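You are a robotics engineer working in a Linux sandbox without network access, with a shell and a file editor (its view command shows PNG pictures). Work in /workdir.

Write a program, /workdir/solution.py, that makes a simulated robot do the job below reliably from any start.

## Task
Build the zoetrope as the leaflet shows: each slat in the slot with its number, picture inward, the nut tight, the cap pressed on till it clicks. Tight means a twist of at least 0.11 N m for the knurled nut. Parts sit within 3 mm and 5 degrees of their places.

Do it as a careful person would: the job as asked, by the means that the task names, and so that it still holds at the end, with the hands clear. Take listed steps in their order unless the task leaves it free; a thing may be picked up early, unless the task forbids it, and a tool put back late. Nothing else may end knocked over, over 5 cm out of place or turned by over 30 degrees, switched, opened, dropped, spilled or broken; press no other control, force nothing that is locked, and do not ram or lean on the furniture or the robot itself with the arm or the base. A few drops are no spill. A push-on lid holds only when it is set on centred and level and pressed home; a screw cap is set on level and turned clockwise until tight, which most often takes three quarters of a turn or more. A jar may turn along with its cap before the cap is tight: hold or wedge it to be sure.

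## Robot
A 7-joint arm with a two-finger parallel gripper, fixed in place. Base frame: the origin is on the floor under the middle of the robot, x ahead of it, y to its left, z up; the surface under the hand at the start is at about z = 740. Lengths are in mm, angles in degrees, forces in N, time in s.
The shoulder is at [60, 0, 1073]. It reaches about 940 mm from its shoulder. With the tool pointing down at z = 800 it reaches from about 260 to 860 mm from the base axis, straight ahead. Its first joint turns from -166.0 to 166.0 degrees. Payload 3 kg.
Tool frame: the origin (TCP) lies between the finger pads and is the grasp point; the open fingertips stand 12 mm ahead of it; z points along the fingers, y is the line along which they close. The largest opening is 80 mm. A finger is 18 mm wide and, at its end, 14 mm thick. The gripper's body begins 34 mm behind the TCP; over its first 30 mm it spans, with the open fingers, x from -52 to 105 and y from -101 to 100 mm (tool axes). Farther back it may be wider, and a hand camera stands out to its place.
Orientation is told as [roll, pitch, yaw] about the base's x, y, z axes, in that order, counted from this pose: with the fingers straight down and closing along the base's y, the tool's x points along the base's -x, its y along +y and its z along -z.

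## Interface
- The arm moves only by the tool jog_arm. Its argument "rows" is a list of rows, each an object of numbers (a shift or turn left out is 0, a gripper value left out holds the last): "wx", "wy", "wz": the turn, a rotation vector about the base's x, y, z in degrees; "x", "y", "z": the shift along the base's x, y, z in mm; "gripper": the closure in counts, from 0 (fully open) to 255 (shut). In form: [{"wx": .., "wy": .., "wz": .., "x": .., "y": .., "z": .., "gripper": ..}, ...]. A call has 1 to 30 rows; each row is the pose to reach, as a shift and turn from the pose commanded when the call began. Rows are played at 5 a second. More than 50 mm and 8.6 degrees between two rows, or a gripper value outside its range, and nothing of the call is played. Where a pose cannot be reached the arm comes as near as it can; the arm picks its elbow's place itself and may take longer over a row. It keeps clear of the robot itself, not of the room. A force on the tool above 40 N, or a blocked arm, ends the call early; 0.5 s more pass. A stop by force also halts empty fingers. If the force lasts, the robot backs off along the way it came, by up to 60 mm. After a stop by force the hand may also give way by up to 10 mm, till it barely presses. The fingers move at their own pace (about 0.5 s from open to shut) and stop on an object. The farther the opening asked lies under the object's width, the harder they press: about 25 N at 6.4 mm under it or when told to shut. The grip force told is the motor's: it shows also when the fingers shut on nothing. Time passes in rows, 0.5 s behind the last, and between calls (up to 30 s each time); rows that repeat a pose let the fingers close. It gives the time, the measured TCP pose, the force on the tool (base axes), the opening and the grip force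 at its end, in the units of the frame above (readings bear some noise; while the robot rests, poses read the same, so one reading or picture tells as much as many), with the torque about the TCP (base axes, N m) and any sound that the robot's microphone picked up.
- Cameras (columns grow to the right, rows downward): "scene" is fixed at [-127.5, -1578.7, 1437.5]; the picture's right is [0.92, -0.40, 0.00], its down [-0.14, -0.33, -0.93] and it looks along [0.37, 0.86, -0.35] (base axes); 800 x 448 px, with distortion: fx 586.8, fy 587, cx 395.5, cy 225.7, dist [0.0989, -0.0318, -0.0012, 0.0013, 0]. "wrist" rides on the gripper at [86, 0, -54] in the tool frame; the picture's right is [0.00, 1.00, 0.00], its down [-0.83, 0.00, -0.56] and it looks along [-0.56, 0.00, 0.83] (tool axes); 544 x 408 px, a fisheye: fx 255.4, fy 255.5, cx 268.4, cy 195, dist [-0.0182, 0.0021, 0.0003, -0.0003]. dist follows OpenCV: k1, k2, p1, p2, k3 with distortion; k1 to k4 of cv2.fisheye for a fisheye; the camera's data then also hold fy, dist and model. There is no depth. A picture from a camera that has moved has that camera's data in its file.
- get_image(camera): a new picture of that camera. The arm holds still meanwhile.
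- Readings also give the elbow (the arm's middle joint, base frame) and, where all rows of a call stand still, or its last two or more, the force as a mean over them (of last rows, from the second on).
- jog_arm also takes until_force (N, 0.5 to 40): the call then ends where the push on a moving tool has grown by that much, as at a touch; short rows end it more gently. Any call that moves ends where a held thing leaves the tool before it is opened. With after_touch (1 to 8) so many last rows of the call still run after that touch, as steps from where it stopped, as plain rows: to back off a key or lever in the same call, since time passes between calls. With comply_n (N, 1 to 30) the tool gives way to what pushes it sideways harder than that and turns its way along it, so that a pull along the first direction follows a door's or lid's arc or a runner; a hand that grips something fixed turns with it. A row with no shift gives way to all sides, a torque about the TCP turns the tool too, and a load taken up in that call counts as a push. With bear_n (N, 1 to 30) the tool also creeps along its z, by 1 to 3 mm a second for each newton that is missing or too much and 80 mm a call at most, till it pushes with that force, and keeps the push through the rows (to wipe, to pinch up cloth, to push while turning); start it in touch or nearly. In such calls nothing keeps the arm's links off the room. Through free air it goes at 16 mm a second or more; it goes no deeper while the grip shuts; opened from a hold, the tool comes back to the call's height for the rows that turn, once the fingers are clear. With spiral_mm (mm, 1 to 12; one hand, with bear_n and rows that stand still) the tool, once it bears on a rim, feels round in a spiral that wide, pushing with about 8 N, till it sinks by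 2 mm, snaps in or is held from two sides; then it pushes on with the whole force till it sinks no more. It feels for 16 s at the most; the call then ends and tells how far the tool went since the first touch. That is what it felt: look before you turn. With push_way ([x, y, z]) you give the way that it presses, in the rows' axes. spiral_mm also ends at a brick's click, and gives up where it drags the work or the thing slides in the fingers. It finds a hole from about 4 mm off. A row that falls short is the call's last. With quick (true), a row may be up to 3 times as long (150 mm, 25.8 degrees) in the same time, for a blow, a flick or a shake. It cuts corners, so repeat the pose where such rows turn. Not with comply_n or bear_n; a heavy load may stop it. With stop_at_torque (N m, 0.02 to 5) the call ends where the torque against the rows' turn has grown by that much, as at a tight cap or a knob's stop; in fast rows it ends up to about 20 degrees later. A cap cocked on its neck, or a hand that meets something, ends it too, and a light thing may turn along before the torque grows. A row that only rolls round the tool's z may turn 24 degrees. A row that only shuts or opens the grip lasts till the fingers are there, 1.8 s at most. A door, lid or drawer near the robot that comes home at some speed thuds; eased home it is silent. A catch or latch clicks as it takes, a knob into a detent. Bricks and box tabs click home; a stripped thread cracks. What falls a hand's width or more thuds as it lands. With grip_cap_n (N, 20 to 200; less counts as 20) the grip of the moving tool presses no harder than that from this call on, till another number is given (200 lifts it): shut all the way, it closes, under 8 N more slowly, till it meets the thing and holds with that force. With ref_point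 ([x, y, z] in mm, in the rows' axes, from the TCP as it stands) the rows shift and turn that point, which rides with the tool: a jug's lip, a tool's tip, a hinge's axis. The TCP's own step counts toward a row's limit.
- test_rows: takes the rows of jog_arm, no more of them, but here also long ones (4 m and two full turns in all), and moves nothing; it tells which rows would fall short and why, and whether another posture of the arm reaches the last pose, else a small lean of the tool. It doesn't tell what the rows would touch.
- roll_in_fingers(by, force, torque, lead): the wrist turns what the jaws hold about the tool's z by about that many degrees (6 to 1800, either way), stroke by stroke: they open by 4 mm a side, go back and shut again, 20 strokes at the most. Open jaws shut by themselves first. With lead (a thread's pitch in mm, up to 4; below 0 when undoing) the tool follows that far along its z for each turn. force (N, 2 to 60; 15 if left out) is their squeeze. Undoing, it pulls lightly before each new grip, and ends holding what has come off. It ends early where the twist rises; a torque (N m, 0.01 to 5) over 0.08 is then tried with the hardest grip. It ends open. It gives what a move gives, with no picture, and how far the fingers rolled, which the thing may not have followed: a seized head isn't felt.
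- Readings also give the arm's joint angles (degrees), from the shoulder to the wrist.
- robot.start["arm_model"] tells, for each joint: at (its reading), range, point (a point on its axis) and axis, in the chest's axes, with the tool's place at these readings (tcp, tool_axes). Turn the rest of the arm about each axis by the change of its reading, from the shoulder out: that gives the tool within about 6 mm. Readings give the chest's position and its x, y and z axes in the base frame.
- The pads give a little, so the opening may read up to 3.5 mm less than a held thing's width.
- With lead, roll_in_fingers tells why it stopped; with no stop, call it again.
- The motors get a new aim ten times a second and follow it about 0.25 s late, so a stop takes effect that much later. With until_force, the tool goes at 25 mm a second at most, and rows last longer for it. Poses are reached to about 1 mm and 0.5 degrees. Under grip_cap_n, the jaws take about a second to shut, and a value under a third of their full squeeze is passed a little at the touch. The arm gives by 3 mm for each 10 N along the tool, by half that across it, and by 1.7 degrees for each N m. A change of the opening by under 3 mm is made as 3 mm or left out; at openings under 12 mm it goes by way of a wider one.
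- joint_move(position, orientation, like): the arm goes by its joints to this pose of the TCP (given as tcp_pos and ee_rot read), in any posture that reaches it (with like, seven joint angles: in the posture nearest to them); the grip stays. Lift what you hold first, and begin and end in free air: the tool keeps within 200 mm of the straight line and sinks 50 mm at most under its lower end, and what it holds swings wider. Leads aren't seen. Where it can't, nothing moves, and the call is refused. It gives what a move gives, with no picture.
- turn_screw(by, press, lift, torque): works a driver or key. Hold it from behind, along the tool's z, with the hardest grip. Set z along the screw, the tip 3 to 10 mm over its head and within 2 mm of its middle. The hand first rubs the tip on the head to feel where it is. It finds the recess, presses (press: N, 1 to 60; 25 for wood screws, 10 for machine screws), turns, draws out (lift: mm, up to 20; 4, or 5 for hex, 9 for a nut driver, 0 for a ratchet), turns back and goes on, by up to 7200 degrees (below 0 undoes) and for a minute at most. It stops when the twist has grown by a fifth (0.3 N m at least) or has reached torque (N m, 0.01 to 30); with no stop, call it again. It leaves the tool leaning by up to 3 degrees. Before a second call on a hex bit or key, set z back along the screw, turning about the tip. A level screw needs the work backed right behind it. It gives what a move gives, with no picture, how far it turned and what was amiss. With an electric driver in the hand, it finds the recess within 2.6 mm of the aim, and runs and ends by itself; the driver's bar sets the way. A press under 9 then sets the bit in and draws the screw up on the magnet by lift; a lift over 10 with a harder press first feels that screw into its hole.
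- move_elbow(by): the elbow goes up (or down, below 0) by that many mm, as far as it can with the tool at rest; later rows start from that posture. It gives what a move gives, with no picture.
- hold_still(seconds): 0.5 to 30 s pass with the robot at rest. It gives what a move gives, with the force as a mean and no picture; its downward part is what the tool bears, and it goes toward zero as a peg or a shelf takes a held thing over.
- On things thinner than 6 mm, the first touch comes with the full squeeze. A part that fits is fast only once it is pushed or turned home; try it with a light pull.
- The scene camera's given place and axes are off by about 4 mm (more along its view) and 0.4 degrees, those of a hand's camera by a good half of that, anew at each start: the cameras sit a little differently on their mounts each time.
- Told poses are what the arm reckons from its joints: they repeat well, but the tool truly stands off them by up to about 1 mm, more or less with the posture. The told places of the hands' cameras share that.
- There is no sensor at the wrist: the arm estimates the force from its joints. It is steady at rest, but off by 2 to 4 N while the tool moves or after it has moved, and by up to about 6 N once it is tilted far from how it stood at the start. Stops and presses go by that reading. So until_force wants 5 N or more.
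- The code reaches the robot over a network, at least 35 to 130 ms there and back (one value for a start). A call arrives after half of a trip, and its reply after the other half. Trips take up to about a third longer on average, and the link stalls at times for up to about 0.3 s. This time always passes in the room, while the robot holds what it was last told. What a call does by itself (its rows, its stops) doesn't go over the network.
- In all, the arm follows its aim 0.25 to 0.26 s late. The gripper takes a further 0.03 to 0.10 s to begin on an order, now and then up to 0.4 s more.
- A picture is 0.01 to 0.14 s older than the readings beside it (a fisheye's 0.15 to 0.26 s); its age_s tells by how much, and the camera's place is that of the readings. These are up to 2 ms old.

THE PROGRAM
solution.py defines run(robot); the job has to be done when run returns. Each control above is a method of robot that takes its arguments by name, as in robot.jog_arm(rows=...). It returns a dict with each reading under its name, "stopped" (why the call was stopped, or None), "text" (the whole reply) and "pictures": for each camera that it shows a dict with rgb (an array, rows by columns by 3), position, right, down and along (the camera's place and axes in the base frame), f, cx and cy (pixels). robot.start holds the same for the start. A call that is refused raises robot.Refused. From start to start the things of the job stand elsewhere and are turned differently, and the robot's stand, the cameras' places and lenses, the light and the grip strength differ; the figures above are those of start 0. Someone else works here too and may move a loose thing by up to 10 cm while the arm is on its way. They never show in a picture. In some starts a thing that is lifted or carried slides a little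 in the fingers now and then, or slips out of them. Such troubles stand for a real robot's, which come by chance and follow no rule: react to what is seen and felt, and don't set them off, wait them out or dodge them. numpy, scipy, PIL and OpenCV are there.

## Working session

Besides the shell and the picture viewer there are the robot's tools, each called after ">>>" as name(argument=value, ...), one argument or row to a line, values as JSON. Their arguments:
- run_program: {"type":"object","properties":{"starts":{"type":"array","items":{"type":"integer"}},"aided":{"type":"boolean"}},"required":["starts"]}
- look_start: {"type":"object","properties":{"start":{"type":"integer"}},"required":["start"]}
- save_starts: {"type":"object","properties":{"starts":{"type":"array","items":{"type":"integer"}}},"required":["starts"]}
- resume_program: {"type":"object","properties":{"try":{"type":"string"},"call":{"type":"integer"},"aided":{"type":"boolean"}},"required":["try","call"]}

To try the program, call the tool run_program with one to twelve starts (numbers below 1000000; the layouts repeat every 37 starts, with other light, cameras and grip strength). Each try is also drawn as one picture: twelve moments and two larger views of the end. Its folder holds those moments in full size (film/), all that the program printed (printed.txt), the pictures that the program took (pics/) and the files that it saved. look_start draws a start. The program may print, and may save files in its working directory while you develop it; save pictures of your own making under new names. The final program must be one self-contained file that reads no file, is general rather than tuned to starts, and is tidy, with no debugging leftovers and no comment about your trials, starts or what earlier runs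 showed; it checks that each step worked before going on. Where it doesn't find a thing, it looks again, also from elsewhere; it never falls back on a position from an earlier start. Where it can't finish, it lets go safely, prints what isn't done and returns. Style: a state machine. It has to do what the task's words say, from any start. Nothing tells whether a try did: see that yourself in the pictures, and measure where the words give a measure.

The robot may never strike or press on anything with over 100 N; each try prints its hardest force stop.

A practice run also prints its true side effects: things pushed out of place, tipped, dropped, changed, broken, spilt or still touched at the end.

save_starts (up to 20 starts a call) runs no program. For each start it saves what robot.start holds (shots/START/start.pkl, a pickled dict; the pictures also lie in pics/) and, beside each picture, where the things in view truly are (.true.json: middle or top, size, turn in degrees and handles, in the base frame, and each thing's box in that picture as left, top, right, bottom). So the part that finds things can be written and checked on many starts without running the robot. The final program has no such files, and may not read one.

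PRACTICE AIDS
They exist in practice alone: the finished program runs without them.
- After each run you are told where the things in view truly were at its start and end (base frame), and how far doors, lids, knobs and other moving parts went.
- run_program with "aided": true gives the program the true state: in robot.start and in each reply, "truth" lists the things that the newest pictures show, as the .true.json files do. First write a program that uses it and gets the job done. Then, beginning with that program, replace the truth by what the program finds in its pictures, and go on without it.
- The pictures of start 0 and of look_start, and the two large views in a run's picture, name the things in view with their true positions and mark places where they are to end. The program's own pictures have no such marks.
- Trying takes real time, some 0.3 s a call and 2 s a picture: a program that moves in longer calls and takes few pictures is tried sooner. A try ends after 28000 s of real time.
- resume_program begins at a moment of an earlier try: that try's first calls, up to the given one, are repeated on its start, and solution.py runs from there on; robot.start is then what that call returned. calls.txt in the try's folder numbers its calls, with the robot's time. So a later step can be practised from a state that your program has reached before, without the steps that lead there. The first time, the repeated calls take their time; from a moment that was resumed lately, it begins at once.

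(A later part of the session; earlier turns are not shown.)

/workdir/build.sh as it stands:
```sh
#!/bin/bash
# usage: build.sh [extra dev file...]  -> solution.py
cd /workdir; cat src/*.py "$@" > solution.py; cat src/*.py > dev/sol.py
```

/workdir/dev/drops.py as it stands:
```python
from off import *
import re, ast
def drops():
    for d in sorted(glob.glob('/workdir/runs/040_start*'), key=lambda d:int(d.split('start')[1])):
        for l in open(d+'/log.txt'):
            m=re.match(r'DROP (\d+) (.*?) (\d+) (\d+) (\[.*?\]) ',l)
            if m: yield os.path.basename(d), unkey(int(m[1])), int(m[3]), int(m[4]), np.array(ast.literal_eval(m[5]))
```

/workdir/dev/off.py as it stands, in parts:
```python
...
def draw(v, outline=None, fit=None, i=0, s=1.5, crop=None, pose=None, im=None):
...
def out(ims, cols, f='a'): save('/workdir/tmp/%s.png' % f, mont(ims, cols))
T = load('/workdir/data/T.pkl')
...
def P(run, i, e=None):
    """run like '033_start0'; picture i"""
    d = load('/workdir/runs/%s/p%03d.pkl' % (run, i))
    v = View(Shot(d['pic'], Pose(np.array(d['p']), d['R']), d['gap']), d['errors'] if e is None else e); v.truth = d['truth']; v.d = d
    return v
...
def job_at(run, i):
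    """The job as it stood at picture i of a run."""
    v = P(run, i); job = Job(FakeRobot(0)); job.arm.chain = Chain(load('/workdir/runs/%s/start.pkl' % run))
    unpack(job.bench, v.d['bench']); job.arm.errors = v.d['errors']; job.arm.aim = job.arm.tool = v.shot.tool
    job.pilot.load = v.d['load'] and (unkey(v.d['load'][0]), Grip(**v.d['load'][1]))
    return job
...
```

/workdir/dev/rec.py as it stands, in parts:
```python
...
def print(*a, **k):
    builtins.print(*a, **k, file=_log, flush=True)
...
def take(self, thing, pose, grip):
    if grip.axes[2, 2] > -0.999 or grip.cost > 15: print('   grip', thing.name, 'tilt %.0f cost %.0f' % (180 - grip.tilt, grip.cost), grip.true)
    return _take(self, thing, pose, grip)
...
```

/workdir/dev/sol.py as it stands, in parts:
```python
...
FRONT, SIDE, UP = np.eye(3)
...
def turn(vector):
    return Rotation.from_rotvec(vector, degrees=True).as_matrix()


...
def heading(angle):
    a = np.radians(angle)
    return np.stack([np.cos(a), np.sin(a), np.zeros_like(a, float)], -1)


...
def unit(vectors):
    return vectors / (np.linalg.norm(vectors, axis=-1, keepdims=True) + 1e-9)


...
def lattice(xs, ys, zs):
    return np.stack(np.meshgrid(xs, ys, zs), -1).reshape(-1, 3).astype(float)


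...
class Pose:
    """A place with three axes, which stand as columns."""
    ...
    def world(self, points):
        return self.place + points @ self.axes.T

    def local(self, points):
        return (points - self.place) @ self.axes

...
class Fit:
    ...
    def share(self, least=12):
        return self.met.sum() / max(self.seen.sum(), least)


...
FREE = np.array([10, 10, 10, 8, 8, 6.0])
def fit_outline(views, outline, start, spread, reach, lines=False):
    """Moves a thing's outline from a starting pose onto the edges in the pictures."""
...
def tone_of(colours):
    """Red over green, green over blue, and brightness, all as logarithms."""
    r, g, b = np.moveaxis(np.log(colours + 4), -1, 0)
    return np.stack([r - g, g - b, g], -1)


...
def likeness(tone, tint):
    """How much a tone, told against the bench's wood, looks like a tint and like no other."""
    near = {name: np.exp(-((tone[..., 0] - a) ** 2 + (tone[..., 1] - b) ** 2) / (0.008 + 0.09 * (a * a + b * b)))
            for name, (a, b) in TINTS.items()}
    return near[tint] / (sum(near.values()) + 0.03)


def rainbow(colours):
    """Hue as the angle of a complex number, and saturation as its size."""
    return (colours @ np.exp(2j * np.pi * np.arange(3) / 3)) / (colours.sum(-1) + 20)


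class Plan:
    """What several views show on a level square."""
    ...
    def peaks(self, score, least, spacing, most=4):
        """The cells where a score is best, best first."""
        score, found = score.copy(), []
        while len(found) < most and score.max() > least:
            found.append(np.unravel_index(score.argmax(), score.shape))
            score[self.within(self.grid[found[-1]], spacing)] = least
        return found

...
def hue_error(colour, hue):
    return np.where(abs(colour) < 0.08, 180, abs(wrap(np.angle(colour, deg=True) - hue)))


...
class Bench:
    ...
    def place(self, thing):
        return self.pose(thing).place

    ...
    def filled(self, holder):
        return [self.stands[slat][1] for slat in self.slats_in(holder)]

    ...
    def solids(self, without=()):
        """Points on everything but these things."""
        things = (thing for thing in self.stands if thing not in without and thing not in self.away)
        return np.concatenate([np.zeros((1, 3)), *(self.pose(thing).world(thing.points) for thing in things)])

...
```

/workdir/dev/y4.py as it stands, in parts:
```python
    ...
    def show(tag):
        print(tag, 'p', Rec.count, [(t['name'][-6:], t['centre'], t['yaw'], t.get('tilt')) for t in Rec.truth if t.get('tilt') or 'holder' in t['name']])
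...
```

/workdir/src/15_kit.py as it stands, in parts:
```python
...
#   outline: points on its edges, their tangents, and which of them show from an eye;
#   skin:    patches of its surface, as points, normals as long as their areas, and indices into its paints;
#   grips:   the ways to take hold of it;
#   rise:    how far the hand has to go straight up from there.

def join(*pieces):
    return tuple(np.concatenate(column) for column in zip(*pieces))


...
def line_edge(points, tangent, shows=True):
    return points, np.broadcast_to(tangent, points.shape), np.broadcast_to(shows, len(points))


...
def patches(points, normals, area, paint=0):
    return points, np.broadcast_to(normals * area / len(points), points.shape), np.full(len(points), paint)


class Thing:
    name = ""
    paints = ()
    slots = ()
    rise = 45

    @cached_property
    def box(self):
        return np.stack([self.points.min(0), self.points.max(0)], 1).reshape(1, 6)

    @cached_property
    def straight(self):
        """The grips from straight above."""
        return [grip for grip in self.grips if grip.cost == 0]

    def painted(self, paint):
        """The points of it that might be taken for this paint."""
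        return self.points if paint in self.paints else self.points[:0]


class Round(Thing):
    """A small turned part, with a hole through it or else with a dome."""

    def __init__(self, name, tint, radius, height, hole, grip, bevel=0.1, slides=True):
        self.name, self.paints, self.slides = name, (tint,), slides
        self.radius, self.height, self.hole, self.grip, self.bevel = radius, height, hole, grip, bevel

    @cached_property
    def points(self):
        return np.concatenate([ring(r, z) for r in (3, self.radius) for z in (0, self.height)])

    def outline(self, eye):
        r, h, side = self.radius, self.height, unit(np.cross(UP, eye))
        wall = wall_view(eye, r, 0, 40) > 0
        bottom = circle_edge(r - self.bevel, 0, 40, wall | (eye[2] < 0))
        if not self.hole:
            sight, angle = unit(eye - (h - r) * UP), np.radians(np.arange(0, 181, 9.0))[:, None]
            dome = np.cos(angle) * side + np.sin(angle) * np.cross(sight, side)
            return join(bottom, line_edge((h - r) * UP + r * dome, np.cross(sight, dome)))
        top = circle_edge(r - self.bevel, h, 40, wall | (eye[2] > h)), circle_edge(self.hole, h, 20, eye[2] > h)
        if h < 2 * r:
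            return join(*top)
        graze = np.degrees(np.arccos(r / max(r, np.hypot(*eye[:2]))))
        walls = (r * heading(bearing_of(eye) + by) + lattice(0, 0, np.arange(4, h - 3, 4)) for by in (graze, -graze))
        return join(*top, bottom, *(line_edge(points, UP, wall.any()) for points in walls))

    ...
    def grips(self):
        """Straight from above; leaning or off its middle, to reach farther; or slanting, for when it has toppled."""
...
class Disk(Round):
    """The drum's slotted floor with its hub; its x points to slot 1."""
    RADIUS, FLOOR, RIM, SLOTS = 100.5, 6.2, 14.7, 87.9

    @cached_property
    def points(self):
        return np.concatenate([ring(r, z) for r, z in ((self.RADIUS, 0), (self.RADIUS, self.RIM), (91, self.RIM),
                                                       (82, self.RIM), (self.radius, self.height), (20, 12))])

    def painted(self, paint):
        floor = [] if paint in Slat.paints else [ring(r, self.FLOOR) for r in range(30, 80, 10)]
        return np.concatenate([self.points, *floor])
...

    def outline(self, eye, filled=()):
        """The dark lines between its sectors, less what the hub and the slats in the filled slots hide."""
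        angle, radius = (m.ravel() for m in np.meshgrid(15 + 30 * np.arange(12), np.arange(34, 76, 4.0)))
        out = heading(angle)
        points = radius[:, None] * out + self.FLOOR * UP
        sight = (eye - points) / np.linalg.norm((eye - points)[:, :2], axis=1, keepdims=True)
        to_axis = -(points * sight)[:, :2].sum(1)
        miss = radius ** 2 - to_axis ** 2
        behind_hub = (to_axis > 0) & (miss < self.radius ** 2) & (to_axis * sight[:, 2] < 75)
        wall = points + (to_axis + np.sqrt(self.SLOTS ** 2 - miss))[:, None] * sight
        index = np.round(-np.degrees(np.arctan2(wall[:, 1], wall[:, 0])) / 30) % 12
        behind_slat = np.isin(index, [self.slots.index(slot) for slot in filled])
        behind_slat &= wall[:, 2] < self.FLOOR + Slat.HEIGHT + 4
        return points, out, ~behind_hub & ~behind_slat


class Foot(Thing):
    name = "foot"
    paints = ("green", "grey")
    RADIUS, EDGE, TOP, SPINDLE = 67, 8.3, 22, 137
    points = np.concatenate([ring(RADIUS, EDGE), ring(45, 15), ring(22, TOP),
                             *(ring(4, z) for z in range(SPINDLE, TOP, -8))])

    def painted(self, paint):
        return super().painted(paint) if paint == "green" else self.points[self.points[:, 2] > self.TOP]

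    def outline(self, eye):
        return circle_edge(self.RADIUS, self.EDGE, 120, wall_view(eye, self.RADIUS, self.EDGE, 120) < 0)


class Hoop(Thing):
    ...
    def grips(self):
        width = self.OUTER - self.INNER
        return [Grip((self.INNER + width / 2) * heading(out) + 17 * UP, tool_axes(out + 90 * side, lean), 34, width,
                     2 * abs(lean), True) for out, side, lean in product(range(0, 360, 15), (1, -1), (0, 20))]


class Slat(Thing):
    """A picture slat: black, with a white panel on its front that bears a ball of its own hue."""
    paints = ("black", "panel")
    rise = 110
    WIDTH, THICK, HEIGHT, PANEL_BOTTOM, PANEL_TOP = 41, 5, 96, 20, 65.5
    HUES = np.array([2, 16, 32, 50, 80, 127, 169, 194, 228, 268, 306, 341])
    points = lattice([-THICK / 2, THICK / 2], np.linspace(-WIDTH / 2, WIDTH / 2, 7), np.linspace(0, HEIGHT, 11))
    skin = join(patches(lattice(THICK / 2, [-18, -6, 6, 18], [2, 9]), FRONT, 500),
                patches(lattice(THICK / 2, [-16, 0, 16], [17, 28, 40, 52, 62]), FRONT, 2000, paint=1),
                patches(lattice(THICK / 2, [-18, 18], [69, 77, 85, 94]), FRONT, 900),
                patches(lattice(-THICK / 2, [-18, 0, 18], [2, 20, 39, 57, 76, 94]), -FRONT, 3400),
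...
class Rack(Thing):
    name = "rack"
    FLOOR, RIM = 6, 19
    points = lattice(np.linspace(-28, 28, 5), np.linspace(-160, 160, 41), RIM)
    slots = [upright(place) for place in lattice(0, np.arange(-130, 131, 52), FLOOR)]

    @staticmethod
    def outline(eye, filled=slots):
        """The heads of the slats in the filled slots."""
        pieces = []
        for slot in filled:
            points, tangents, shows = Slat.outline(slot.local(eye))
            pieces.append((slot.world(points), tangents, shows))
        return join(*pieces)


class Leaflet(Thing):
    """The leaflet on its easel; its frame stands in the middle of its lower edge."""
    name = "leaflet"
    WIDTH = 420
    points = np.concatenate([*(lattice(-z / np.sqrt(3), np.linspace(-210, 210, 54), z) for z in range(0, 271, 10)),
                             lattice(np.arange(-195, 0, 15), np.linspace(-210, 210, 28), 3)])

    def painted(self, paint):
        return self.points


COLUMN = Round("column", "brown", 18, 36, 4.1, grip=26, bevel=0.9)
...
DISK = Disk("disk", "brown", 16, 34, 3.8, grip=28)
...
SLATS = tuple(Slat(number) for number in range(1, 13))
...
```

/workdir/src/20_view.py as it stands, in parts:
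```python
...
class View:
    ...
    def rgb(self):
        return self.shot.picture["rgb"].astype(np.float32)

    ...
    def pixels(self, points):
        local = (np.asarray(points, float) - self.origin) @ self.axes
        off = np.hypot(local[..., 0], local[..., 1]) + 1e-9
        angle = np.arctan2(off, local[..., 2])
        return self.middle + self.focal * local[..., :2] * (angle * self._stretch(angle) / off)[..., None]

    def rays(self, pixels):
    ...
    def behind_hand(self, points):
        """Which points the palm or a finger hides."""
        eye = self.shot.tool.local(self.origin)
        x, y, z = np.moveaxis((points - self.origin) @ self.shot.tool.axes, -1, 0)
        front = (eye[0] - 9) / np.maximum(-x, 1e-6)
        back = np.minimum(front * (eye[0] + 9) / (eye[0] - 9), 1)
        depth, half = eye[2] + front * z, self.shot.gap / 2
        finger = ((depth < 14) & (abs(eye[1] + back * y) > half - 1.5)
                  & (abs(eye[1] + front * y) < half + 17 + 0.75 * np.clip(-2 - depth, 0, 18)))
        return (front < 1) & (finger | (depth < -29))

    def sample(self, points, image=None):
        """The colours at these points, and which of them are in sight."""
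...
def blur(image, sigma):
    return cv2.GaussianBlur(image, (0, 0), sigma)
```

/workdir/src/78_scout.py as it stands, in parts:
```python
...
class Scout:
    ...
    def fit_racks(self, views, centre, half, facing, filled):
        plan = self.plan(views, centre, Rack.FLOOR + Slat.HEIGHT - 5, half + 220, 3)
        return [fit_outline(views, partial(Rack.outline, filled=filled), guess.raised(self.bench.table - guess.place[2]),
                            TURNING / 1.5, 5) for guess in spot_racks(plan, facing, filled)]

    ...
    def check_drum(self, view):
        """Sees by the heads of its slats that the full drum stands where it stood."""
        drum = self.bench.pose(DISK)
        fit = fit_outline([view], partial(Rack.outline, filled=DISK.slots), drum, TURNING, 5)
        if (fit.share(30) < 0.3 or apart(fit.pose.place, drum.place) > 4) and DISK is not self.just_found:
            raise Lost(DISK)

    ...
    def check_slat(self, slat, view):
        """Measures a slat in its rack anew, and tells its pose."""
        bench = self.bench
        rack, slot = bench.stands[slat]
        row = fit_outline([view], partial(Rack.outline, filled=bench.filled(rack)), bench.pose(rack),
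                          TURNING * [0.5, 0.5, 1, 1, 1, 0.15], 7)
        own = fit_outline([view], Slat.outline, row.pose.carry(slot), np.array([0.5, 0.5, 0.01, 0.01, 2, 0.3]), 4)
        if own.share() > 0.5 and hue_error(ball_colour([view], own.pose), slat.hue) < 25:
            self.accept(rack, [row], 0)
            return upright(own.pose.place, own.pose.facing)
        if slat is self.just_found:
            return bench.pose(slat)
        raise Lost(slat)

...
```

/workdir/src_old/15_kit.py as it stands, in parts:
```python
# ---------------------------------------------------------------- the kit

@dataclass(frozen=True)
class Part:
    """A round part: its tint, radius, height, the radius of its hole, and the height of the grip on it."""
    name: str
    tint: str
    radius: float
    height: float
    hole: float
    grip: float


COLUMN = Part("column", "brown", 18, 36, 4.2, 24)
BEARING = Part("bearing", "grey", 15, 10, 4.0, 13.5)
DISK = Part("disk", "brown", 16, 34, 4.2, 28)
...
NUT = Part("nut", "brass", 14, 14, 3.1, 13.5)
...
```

View /workdir/tmp/a.png

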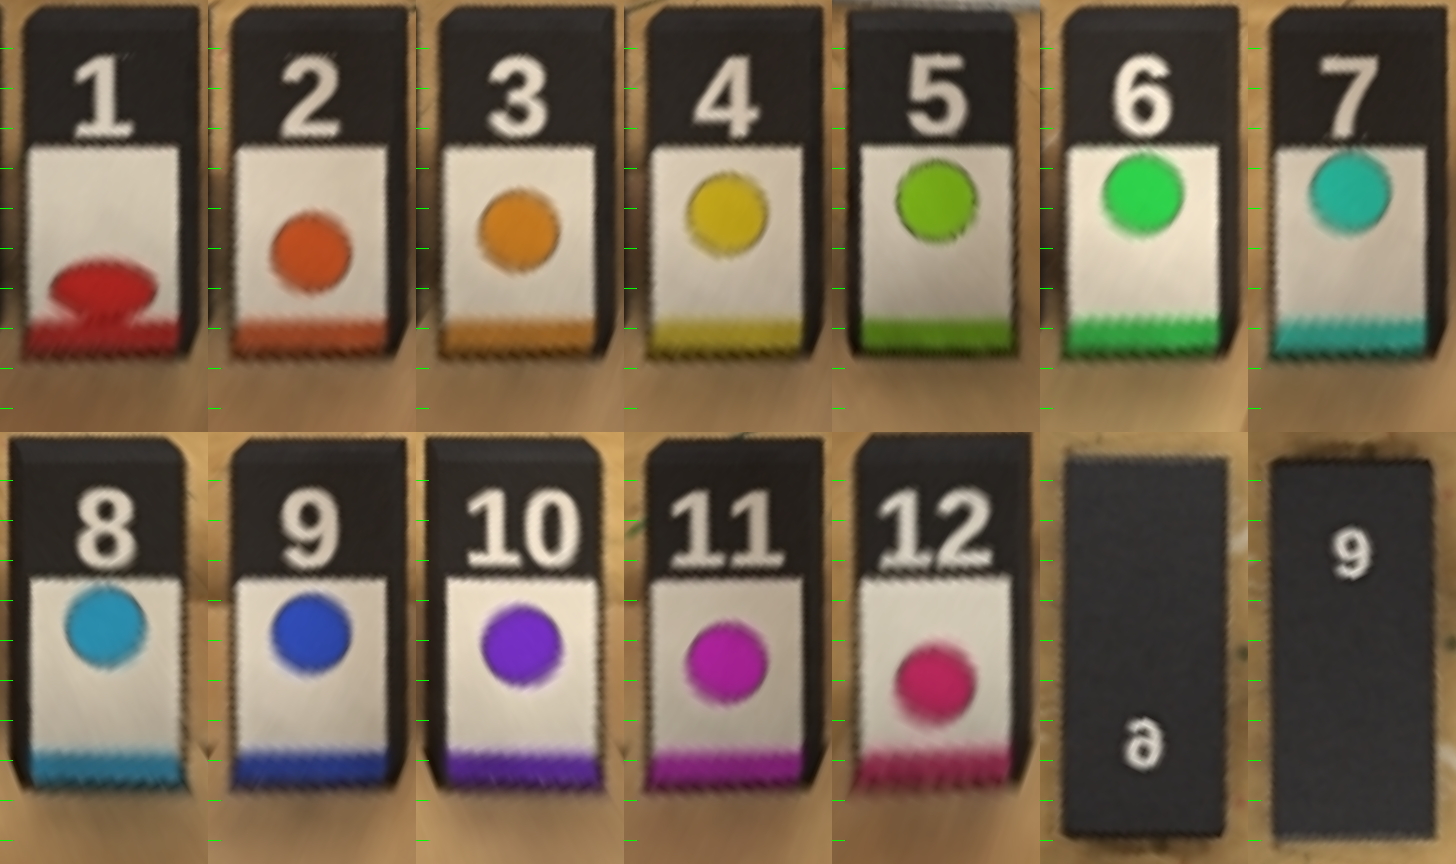

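```bash
cd /workdir; cp -r src src_039; cat > /tmp/ed.py <<'E'
import sys
def sub(f, a, b, n=1):
    p='/workdir/src/'+f; s=open(p).read()
    assert s.count(a)>=1, (f, a)
    assert n==0 or s.count(a)==n, (f, a, s.count(a))
    open(p,'w').write(s.replace(a,b))
def between(f, a, z, b):
    """replace from the start of a up to (not including) z; z None = end of file"""
    p='/workdir/src/'+f; s=open(p).read()
    assert s.count(a)==1, (f, a, s.count(a)); i=s.index(a); j=len(s) if z is None else s.index(z, i+1)
    open(p,'w').write(s[:i]+b+s[j:])
E
cp /tmp/ed.py dev/ed.py; cd dev; python3 - <<'E'
from ed import *
f='15_kit.py'
between(f,'#   skin:','def join','''#   skin:    patches of its surface, as points, normals as long as their areas, and indices into its paints;
#   rests:   the directions that may point up while it lies on the bench;
#   flips:   the half turns about its middle that leave its outline as it is;
#   grips:   the ways to take hold of it;
#   rise:    how far the hand has to go straight up from there.

''')
sub(f,'''class Thing:
    name = ""
    paints = ()
    slots = ()
    rise = 45
''','''def posed(outline, *poses):
    """The outline of things that stand at these poses within a frame."""
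    def together(eye):
        pieces = (outline(pose.local(eye)) for pose in poses)
        return join(*((pose.world(points), tangents @ pose.axes.T, shows)
                      for pose, (points, tangents, shows) in zip(poses, pieces)))
    return together


class Thing:
    name = ""
    slots = ()
    rests = (UP,)
    flips = (0 * UP,)
    rise = 45
''')
sub(f,'''    @cached_property
    def straight(self):''','''    @cached_property
    def middle(self):
        return self.box[0, 5] / 2 * UP

    @cached_property
    def straight(self):''')
between(f,'''
    def painted(self, paint):
        """The points''','\n\nclass Round','')
sub(f,'''    """A small turned part, with a hole through it or else with a dome."""
''','''    """A small turned part, with a hole through it or else with a dome."""
    rests = (UP, -UP, FRONT)
    flips = (0 * UP, 180 * SIDE)
''')
between(f,'''    def painted(self, paint):
        floor =''','    @cached_property\n    def slots','')
between(f,'''    def painted(self, paint):
        return super()''','    def outline','')
sub(f,'    paints = ("green", "grey")\n','')
between(f,'''
    def painted(self, paint):
        return self.points
''','\n\nCOLUMN','')
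between(f,'    def outline(self, eye, filled=()):','\n\nclass Foot','''    def floor(self, eye, turned, filled):
        """Points along twelve rays on its floor, and which are hidden by neither the hub nor a filled slot's slat."""
        angle, radius = (m.ravel() for m in np.meshgrid(turned - 30 * np.arange(12), np.arange(34, 76, 4.0)))
        points = radius[:, None] * heading(angle) + self.FLOOR * UP
        sight = (eye - points) / np.linalg.norm((eye - points)[:, :2], axis=1, keepdims=True)
        to_axis = -(points * sight)[:, :2].sum(1)
        miss = radius ** 2 - to_axis ** 2
        hidden = (to_axis > 0) & (miss < self.radius ** 2) & (to_axis * sight[:, 2] < 75)
        wall = points + (to_axis + np.sqrt(self.SLOTS ** 2 - miss))[:, None] * sight
        for slot in filled:
            _, side, up = slot.local(wall).T
            hidden |= (wall[:, :2] @ slot.place[:2] > 0) & (abs(side) < 24) & (up < Slat.HEIGHT + 4)
        return points, heading(angle), ~hidden

    def outline(self, eye, filled=()):
        """The dark lines between the sectors of its floor."""
        return self.floor(eye, 15, filled)
''')
between(f,'    paints = ("black", "panel")','    @cached_property\n    def grips(self):\n        """By its faces','''    paints = ("black", "pale", "hue")
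    rests = (FRONT, -FRONT, SIDE, -SIDE, UP)
    flips = (0 * UP, 180 * FRONT, 180 * SIDE, 180 * UP)
    rise = 110
    WIDTH, THICK, HEIGHT, PANEL_BOTTOM, PANEL_TOP = 41, 5, 96, 22, 65.5
    HUES = np.array([2, 16, 32, 50, 80, 127, 169, 194, 228, 268, 306, 341])
    points = lattice([-THICK / 2, THICK / 2], np.linspace(-WIDTH / 2, WIDTH / 2, 7), np.linspace(0, HEIGHT, 11))

    def __init__(self, number):
        self.number, self.name, self.hue = number, f"slat {number}", self.HUES[number - 1]
        self.ball = np.array([self.THICK / 2, 0, 32.5 + 21.7 * np.sin(np.pi * (number - 1) / 12)])

    @cached_property
    def skin(self):
        """Its front, its back with a small pale numeral near the foot, and its rims."""
        x, y, across = self.THICK / 2, self.WIDTH / 2, [-18, -6, 6, 18]
        return join(patches(lattice(x, across, [2, 9, 93]), FRONT, 850),
                    patches(lattice(x, [-18, 18], [69, 77, 85]), FRONT, 500),
                    patches(lattice(x, [-15, 15], [26, 35, 44, 53, 62]), FRONT, 900, paint=1),
                    patches(np.r_[lattice(x, [-15, 0, 15], 17), self.ball + lattice(0, [-4, 4], [-4, 4])], FRONT, 1200, 2),
                    patches(lattice(-x, [-18, 18], np.arange(2, 95, 11.5)), -FRONT, 2200),
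                    patches(lattice(-x, 0, [2, 48, 72, 94]), -FRONT, 1300),
                    patches(lattice(-x, [-2.5, 2.5], [20, 24, 28]), -FRONT, 200, paint=1),
                    *(patches(lattice(0, side * y, [3, 33, 63, 93]), side * SIDE, 480) for side in (1, -1)),
                    *(patches(lattice(0, [-17, 17], z), up * UP, 200) for z, up in ((0, -1), (self.HEIGHT, 1))))

    def outline(self, eye):
        """The edges of its box that part a face in sight from a hidden one."""
        half, pieces = np.array([self.THICK, self.WIDTH, self.HEIGHT]) / 2, []
        for along, count in enumerate((3, 7, 10)):
            run, others = np.eye(3)[along], np.delete(np.eye(3), along, 0)
            for signs in product((1, -1), repeat=2):
                faces = signs * (others @ (eye - self.middle)) > others @ half
                points = self.middle + half * (signs @ others + np.linspace(-1, 1, count + 2)[1:-1, None] * run)
                pieces.append(line_edge(points, run, faces.sum() == 1))
        return join(*pieces)

    @classmethod
    def head(cls, eye):
        """The outline of its black head while it stands."""
        across, down, back = np.arange(-16, 17, 4), cls.HEIGHT - np.arange(3, 28, 4), -np.sign(eye[0]) * cls.THICK / 2
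        sides = (line_edge(lattice(back if side * eye[1] > cls.WIDTH / 2 else -back, side * cls.WIDTH / 2, down), UP)
                 for side in (1, -1))
        return join(line_edge(lattice(back, across, cls.HEIGHT), SIDE),
                    line_edge(lattice(cls.THICK / 2, across, cls.PANEL_TOP), SIDE, eye[0] > 30), *sides)

''')
between(f,'''
    @staticmethod
    def outline(eye, filled=slots):''','\n\nclass Leaflet','')
sub(f,'    RADIUS, FLOOR, RIM, SLOTS = 100.5, 6.2, 14.7, 87.9\n','    rests, flips = Thing.rests, Thing.flips\n    RADIUS, FLOOR, RIM, SLOTS = 100.5, 6.2, 14.7, 87.9\n')
f='78_scout.py'
sub(f,'partial(Rack.outline, filled=filled)','posed(Slat.head, *filled)')
sub(f,'partial(Rack.outline, filled=DISK.slots)','posed(Slat.head, *DISK.slots)')
sub(f,'partial(Rack.outline, filled=bench.filled(rack))','posed(Slat.head, *bench.filled(rack))')
sub(f,'Slat.outline','Slat.head',0)
sub('20_view.py','''        finger = ((depth < 14) & (abs(eye[1] + back * y) > half - 1.5)
''','''        finger = ((depth < 14) & (abs(eye[1] + back * y) > half - 1.5 + 5 * (eye[2] + back * z < -7))
''')
E
cat > ../src/65_hunt.py <<'E'
# ---------------------------------------------------------------- finding a thing that has fallen

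def paint_evidence(view, thing, wood):
    """For each pixel and each paint of a thing, how much it speaks for (up to 1) or against (down to -1) it."""
    tone = tone_of(view.rgb) - wood
    bare, light = likeness(tone, "wood"), np.log(view.rgb.max(2) + 4)
    dark = np.clip((np.average(light, weights=bare ** 4 + 1e-6) - 0.45 - light) / 0.3, 0, 1)
    shares = {"black": lambda: dark * (1 - bare) * (1 - likeness(tone, "green")),
              "pale": lambda: (1 - dark) * likeness(tone, "grey"),
              "hue": lambda: (1 - bare) * np.clip(2 - hue_error(rainbow(view.rgb) / 2, thing.hue) / 10, 0, 1)}
    layers = [shares.get(paint, partial(likeness, tone, paint))().astype(np.float32) for paint in thing.paints]
    too_large = [cv2.morphologyEx(layer, cv2.MORPH_OPEN, np.ones((61, 61))) for layer in layers]
    return 2 * (np.stack(layers, -1) - np.stack(too_large, -1)) - 1


def pixel_weights(view, solids):
    """How much each pixel counts: less where it shows a known thing, and nothing where it shows the hand."""
    rows, columns = view.rgb.shape[:2]
    weights = np.ones((rows, columns), np.float32)
    radii = 8 * view.focal[0] / np.linalg.norm(solids - view.origin, axis=1)
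    for (u, v), radius in zip(view.pixels(solids).round().astype(int).tolist(), radii):
        cv2.circle(weights, (u, v), int(radius), 0.3, -1)
    return weights * view.sample(view.origin + 300 * view.rays(np.mgrid[:rows, :columns][::-1].transpose(1, 2, 0)))[1]


class Hunt:
    """Looks for a thing that may lie in any way, by how well its skin matches the paints that some views show."""

    def __init__(self, thing, views, bench):
        self.thing, self.views, self.bench = thing, views, bench
        self.chance = np.random.default_rng(0)
        self.weights = [pixel_weights(view, bench.solids((thing,))) for view in views]
        self.evidence = [blur(paint_evidence(view, thing, bench.wood), 1).reshape(*weights.shape, -1) * weights[..., None]
                         for view, weights in zip(views, self.weights)]

    def seeds(self, centre, half):
        """The places round a centre that look most like some paint of it in all views."""
        plan = Plan([], centre, half, 4)
        grids = np.stack([plan.grid * [1, 1, 0] + (self.bench.table + z) * UP for z in (5, 20, 40, 65, 90)])
        alike = 0
        for view, evidence in zip(self.views, self.evidence):
            values, shown = view.sample(grids, blur(evidence.max(2), min(self.thing.box[0, 3] / 5, 4)))
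            alike = alike + values * shown
        return [grids[alike.argmax(0)[cell]][cell] for cell in plan.peaks(alike.max(0), 0.1, 50)]

    def score(self, middles, axes):
        """For each of many poses, the area of its skin that matches, less the area that does not."""
        points, normals, paints = self.thing.skin
        points = middles[:, None] + (points - self.thing.middle) @ axes.transpose(0, 2, 1)
        normals, total = normals @ axes.transpose(0, 2, 1), 0
        for view, evidence in zip(self.views, self.evidence):
            u, v = np.clip(view.pixels(points).round(), 0, np.array(evidence.shape[1::-1]) - 1).astype(int).T
            total = total + (np.maximum(normals @ unit(view.origin - middles)[..., None], 0).T[0] * evidence[v, u, paints[:, None]]).sum(0)
        return total

    def flipped(self, middles, axes):
        flips = turn(np.array(self.thing.flips))
        return np.repeat(middles, len(flips), 0), (axes[:, None] @ flips).reshape(-1, 3, 3)

    def climb(self, seed):
        """The best pose near a seed, by keeping the best of many and shaking them less and less."""
        size, corners = np.linalg.norm(self.thing.points - self.thing.middle, axis=1).max(), self.thing.points - self.thing.middle
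        middles, axes = np.tile(seed, (3000, 1)), Rotation.random(3000, self.chance).as_matrix()
        for shake in np.geomspace(0.35, 0.015, 16):
            steps = shake * self.chance.uniform(0, 1, (len(middles), 1))
            middles = middles + size * steps * self.chance.normal(size=middles.shape)
            axes = turn(90 * steps * self.chance.normal(size=middles.shape)) @ axes
            middles[:, 2] = np.maximum(middles[:, 2], self.bench.table - (axes[:, 2] @ corners.T).min(1))
            best = np.argsort(-self.score(middles, axes))[:60]
            middles, axes = (np.r_[np.repeat(kept, 12, 0), more] for kept, more in
                             zip((middles[best], axes[best]), self.flipped(middles[best], axes[best])))
        return Pose(middles[0] - axes[0] @ self.thing.middle, axes[0])
E
cd ..; ./build.sh; cd dev; cat > t14.py <<'E'
from drops import *
kind=sys.argv[1]; ims=[]; only=sys.argv[2:] 
cases=list(drops())+[('039_start10',SLATS[5],64,70,np.array([420,351,1050.])),('039_start16',SLATS[7],75,81,np.array([594,107,900.])),('038_start0',COLUMN,23,29,np.array([498,369,920.]))]
for n,(run,thing,a,b,p) in enumerate(cases):
    if (thing in SLATS)!=(kind=='s') or (only and str(n) not in only): continue
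    job=job_at(run,a); vs=[P(run,i) for i in range(a,b)]; t0=time.time()
    h=Hunt(thing,vs,job.bench); res=[]
    for seed in h.seeds(p,200):
        pose=h.climb(seed); sc=h.score(pose.world(thing.middle)[None],pose.axes[None])[0]
        fit=fit_outline(vs,thing.outline,pose,FREE/2,4)
        res.append((sc,fit,pose))
    if not res: print(n,run,thing.name,'no seeds'); continue
    sc,fit,pose=max(res,key=lambda r:r[0]); mid=fit.pose.world(thing.middle)
    ts=[t for v in vs for t in v.truth if thing.name.split()[0] in t['name']]; t=min(ts,key=lambda t:np.linalg.norm(t['centre']-mid),default=None)
    print(n,run[4:],thing.name,[(int(r[0]),round(r[1].share(),2)) for r in res],'tilt %.0f'%fit.pose.tilt,t and (t['tilt'],(mid-t['centre']).round(1),(pose.world(thing.middle)-t['centre']).round(1)),'%.0fs'%(time.time()-t0),flush=True)
    i=int(fit.seen.sum(1).argmax()); im=draw(vs[i],thing.outline,fit,i,s=1.5,crop=120).copy(); im=np.pad(im,((0,240-im.shape[0]),(0,240-im.shape[1]),(0,0)))
    cv2.putText(im,'%d %s'%(n,thing.name),(3,14),0,.5,(255,255,0),2); ims.append(im)
out(ims,7,kind)
E
python3 t14.py s
```

```text
2 start7 slat 7 [(-142, np.float64(0.09)), (-137, np.float64(0.08)), (5339, np.float64(0.11)), (2636, np.float64(0.25))] tilt 45 (0, array([-210.2, -217.3,   48.1]), array([-209.5, -219.7,   45.7])) 4s
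3 start7 slat 6 [(1346, np.float64(0.19)), (1854, np.float64(0.51)), (1857, np.float64(0.37)), (1855, np.float64(0.45))] tilt 99 (0, array([-16.2,  15.9,  10.3]), array([-16.3,  17. ,  10.3])) 4s
5 start12 slat 8 [(8061, np.float64(0.08)), (3775, np.float64(0.13)), (548, np.float64(0.33)), (-111, np.float64(0.32))] tilt 87 (0, array([-305.2, -161.3,   18.7]), array([-311.4, -164.2,   13.6])) 4s
6 start12 slat 2 [(2560, np.float64(0.36)), (1311, np.float64(0.31)), (130, np.float64(0.28)), (316, np.float64(0.24))] tilt 84 (0, array([-107.4, -153.1,  -41.5]), array([-106.3, -154.9,  -42.6])) 4s
9 start13 slat 5 [(-3480, np.float64(0.19)), (6949, np.float64(0.16)), (1443, np.float64(0.83)), (360, np.float64(0.32))] tilt 80 (0, array([-249.7, -224.6,  -18.1]), array([-247.3, -223.9,  -12.1])) 4s
10 start13 slat 3 [(12817, np.float64(0.85)), (2107, np.float64(0.21)), (38, np.float64(0.32)), (12, np.float64(0.3))] tilt 94 (93, array([ 0.2, -1. , -2.1]), array([ 0.6, -0.1, -7.6])) 4s
13 start15 slat 2 [(2379, np.float64(0.38)), (977, np.float64(0.14)), (3466, np.float64(0.17)), (-63, np.float64(0.17))] tilt 42 None 4s
14 start15 slat 1 [(1209, np.float64(0.68)), (173, np.float64(0.32)), (-968, np.float64(0.19)), (-182, np.float64(0.28))] tilt 2 None 3s
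17 start17 slat 8 [(10148, np.float64(0.86)), (10041, np.float64(0.85)), (-574, np.float64(0.3)), (410, np.float64(0.31))] tilt 104 (103, array([-0.5, -0.1, -2.7]), array([ 0.5,  0.5, -1.9])) 3s
18 start17 slat 5 [(10217, np.float64(0.16)), (1619, np.float64(0.83)), (2843, np.float64(0.63)), (375, np.float64(0.3))] tilt 80 (0, array([-327.2,  -70.3,   -5.7]), array([-330.8,  -69.2,   -3.4])) 3s
21 start18 slat 6 [(1529, np.float64(0.27)), (1411, np.float64(0.37)), (1201, np.float64(0.39)), (1430, np.float64(0.28))] tilt 52 (0, array([-197.3, -282.8,   77.1]), array([-197.3, -283.3,   77.4])) 3s
22 start18 slat 4 [(9552, np.float64(0.3)), (10623, np.float64(0.81)), (7565, np.float64(0.18)), (8513, np.float64(0.33))] tilt 92 (90, array([-0.5,  0.5, -0.1]), array([-1.7, -0.1, -2.3])) 3s
25 start20 slat 8 [(12693, np.float64(0.8)), (4029, np.float64(0.18)), (2468, np.float64(0.28)), (-109, np.float64(0.4))] tilt 82 (81, array([ 0.2,  1.3, -0.5]), array([-1.9,  0. , -5. ])) 4s
26 start20 slat 2 [(3029, np.float64(0.28)), (15480, np.float64(0.71)), (15532, np.float64(0.72)), (2809, np.float64(0.28))] tilt 92 (90, array([-2.3, -0.7, -1.5]), array([-1.1, -0. ,  0.8])) 4s
29 start22 slat 9 [(6792, np.float64(0.22)), (3966, np.float64(0.67)), (6516, np.float64(0.33)), (6342, np.float64(0.15))] tilt 87 (27, array([-214.6, -304.8,    5.2]), array([-213.1, -302.9,    9.6])) 4s
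30 start22 slat 6 [(4552, np.float64(0.23)), (4605, np.float64(0.25)), (1253, np.float64(0.39)), (1131, np.float64(0.58))] tilt 95 (12, array([-262.9, -144.8,  103.8]), array([-261.4, -144. ,  102.9])) 3s
33 start23 slat 10 [(-27, np.float64(0.32)), (-74, np.float64(0.3)), (1197, np.float64(0.43)), (1326, np.float64(0.35))] tilt 96 (0, array([ 1.9,  6. , 20.2]), array([ 2.1,  3.9, 17.3])) 3s
34 start23 slat 4 [(662, np.float64(0.37)), (20, np.float64(0.41)), (553, np.float64(0.41)), (35, np.float64(0.31))] tilt 137 (0, array([-253.7,    4.6,   -8.8]), array([-254.8,    7.4,   -9.4])) 3s
36 start26 slat 12 [(2983, np.float64(0.19)), (-448, np.float64(0.23)), (-9, np.float64(0.3)), (90, np.float64(0.28))] tilt 88 (17, array([-233.8, -122.3,  128.9]), array([-236.9, -125. ,  130. ])) 3s
37 start26 slat 5 [(15660, np.float64(0.8)), (14109, np.float64(0.78)), (6648, np.float64(0.08)), (3465, np.float64(0.13))] tilt 79 (80, array([-0.2, -0.1, -0.6]), array([-2.5, -0.2, -6.1])) 3s
40 start28 slat 6 [(15124, np.float64(0.94)), (14158, np.float64(0.94)), (86, np.float64(0.29)), (-91, np.float64(0.34))] tilt 91 (90, array([-0.3,  0.2, -0.4]), array([0.8, 0.1, 0.3])) 3s
41 start28 slat 5 [(7446, np.float64(0.28)), (-38, np.float64(0.3)), (521, np.float64(0.36)), (-399, np.float64(0.37))] tilt 96 (0, array([-295.1,  -52.7,   23.5]), array([-301. ,  -52.5,   21.1])) 3s
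44 start30 slat 12 [(6210, np.float64(0.1)), (1874, np.float64(0.77)), (-197, np.float64(0.28)), (412, np.float64(0.43))] tilt 99 (0, array([-110.7, -329.6,    9.4]), array([-109.8, -330. ,    9.8])) 4s
45 start30 slat 7 [(175, np.float64(0.1)), (963, np.float64(0.1)), (163, np.float64(0.1)), (6493, np.float64(0.09))] tilt 90 (0, array([-202.9, -220.1,   28. ]), array([-205.9, -222.9,   24.1])) 4s
46 start10 slat 6 [(7466, np.float64(0.57)), (8539, np.float64(0.48)), (8533, np.float64(0.39)), (7755, np.float64(0.32))] tilt 91 (5, array([-133.4, -137.5, -122.6]), array([-128.6, -138.3, -117. ])) 4s
47 start16 slat 8 [(8166, np.float64(0.55)), (3551, np.float64(0.66)), (8469, np.float64(0.56)), (632, np.float64(0.35))] tilt 90 (93, array([ 1.2, -0.4, -1.1]), array([ 1.1,  0.5, -0.4])) 4s
```

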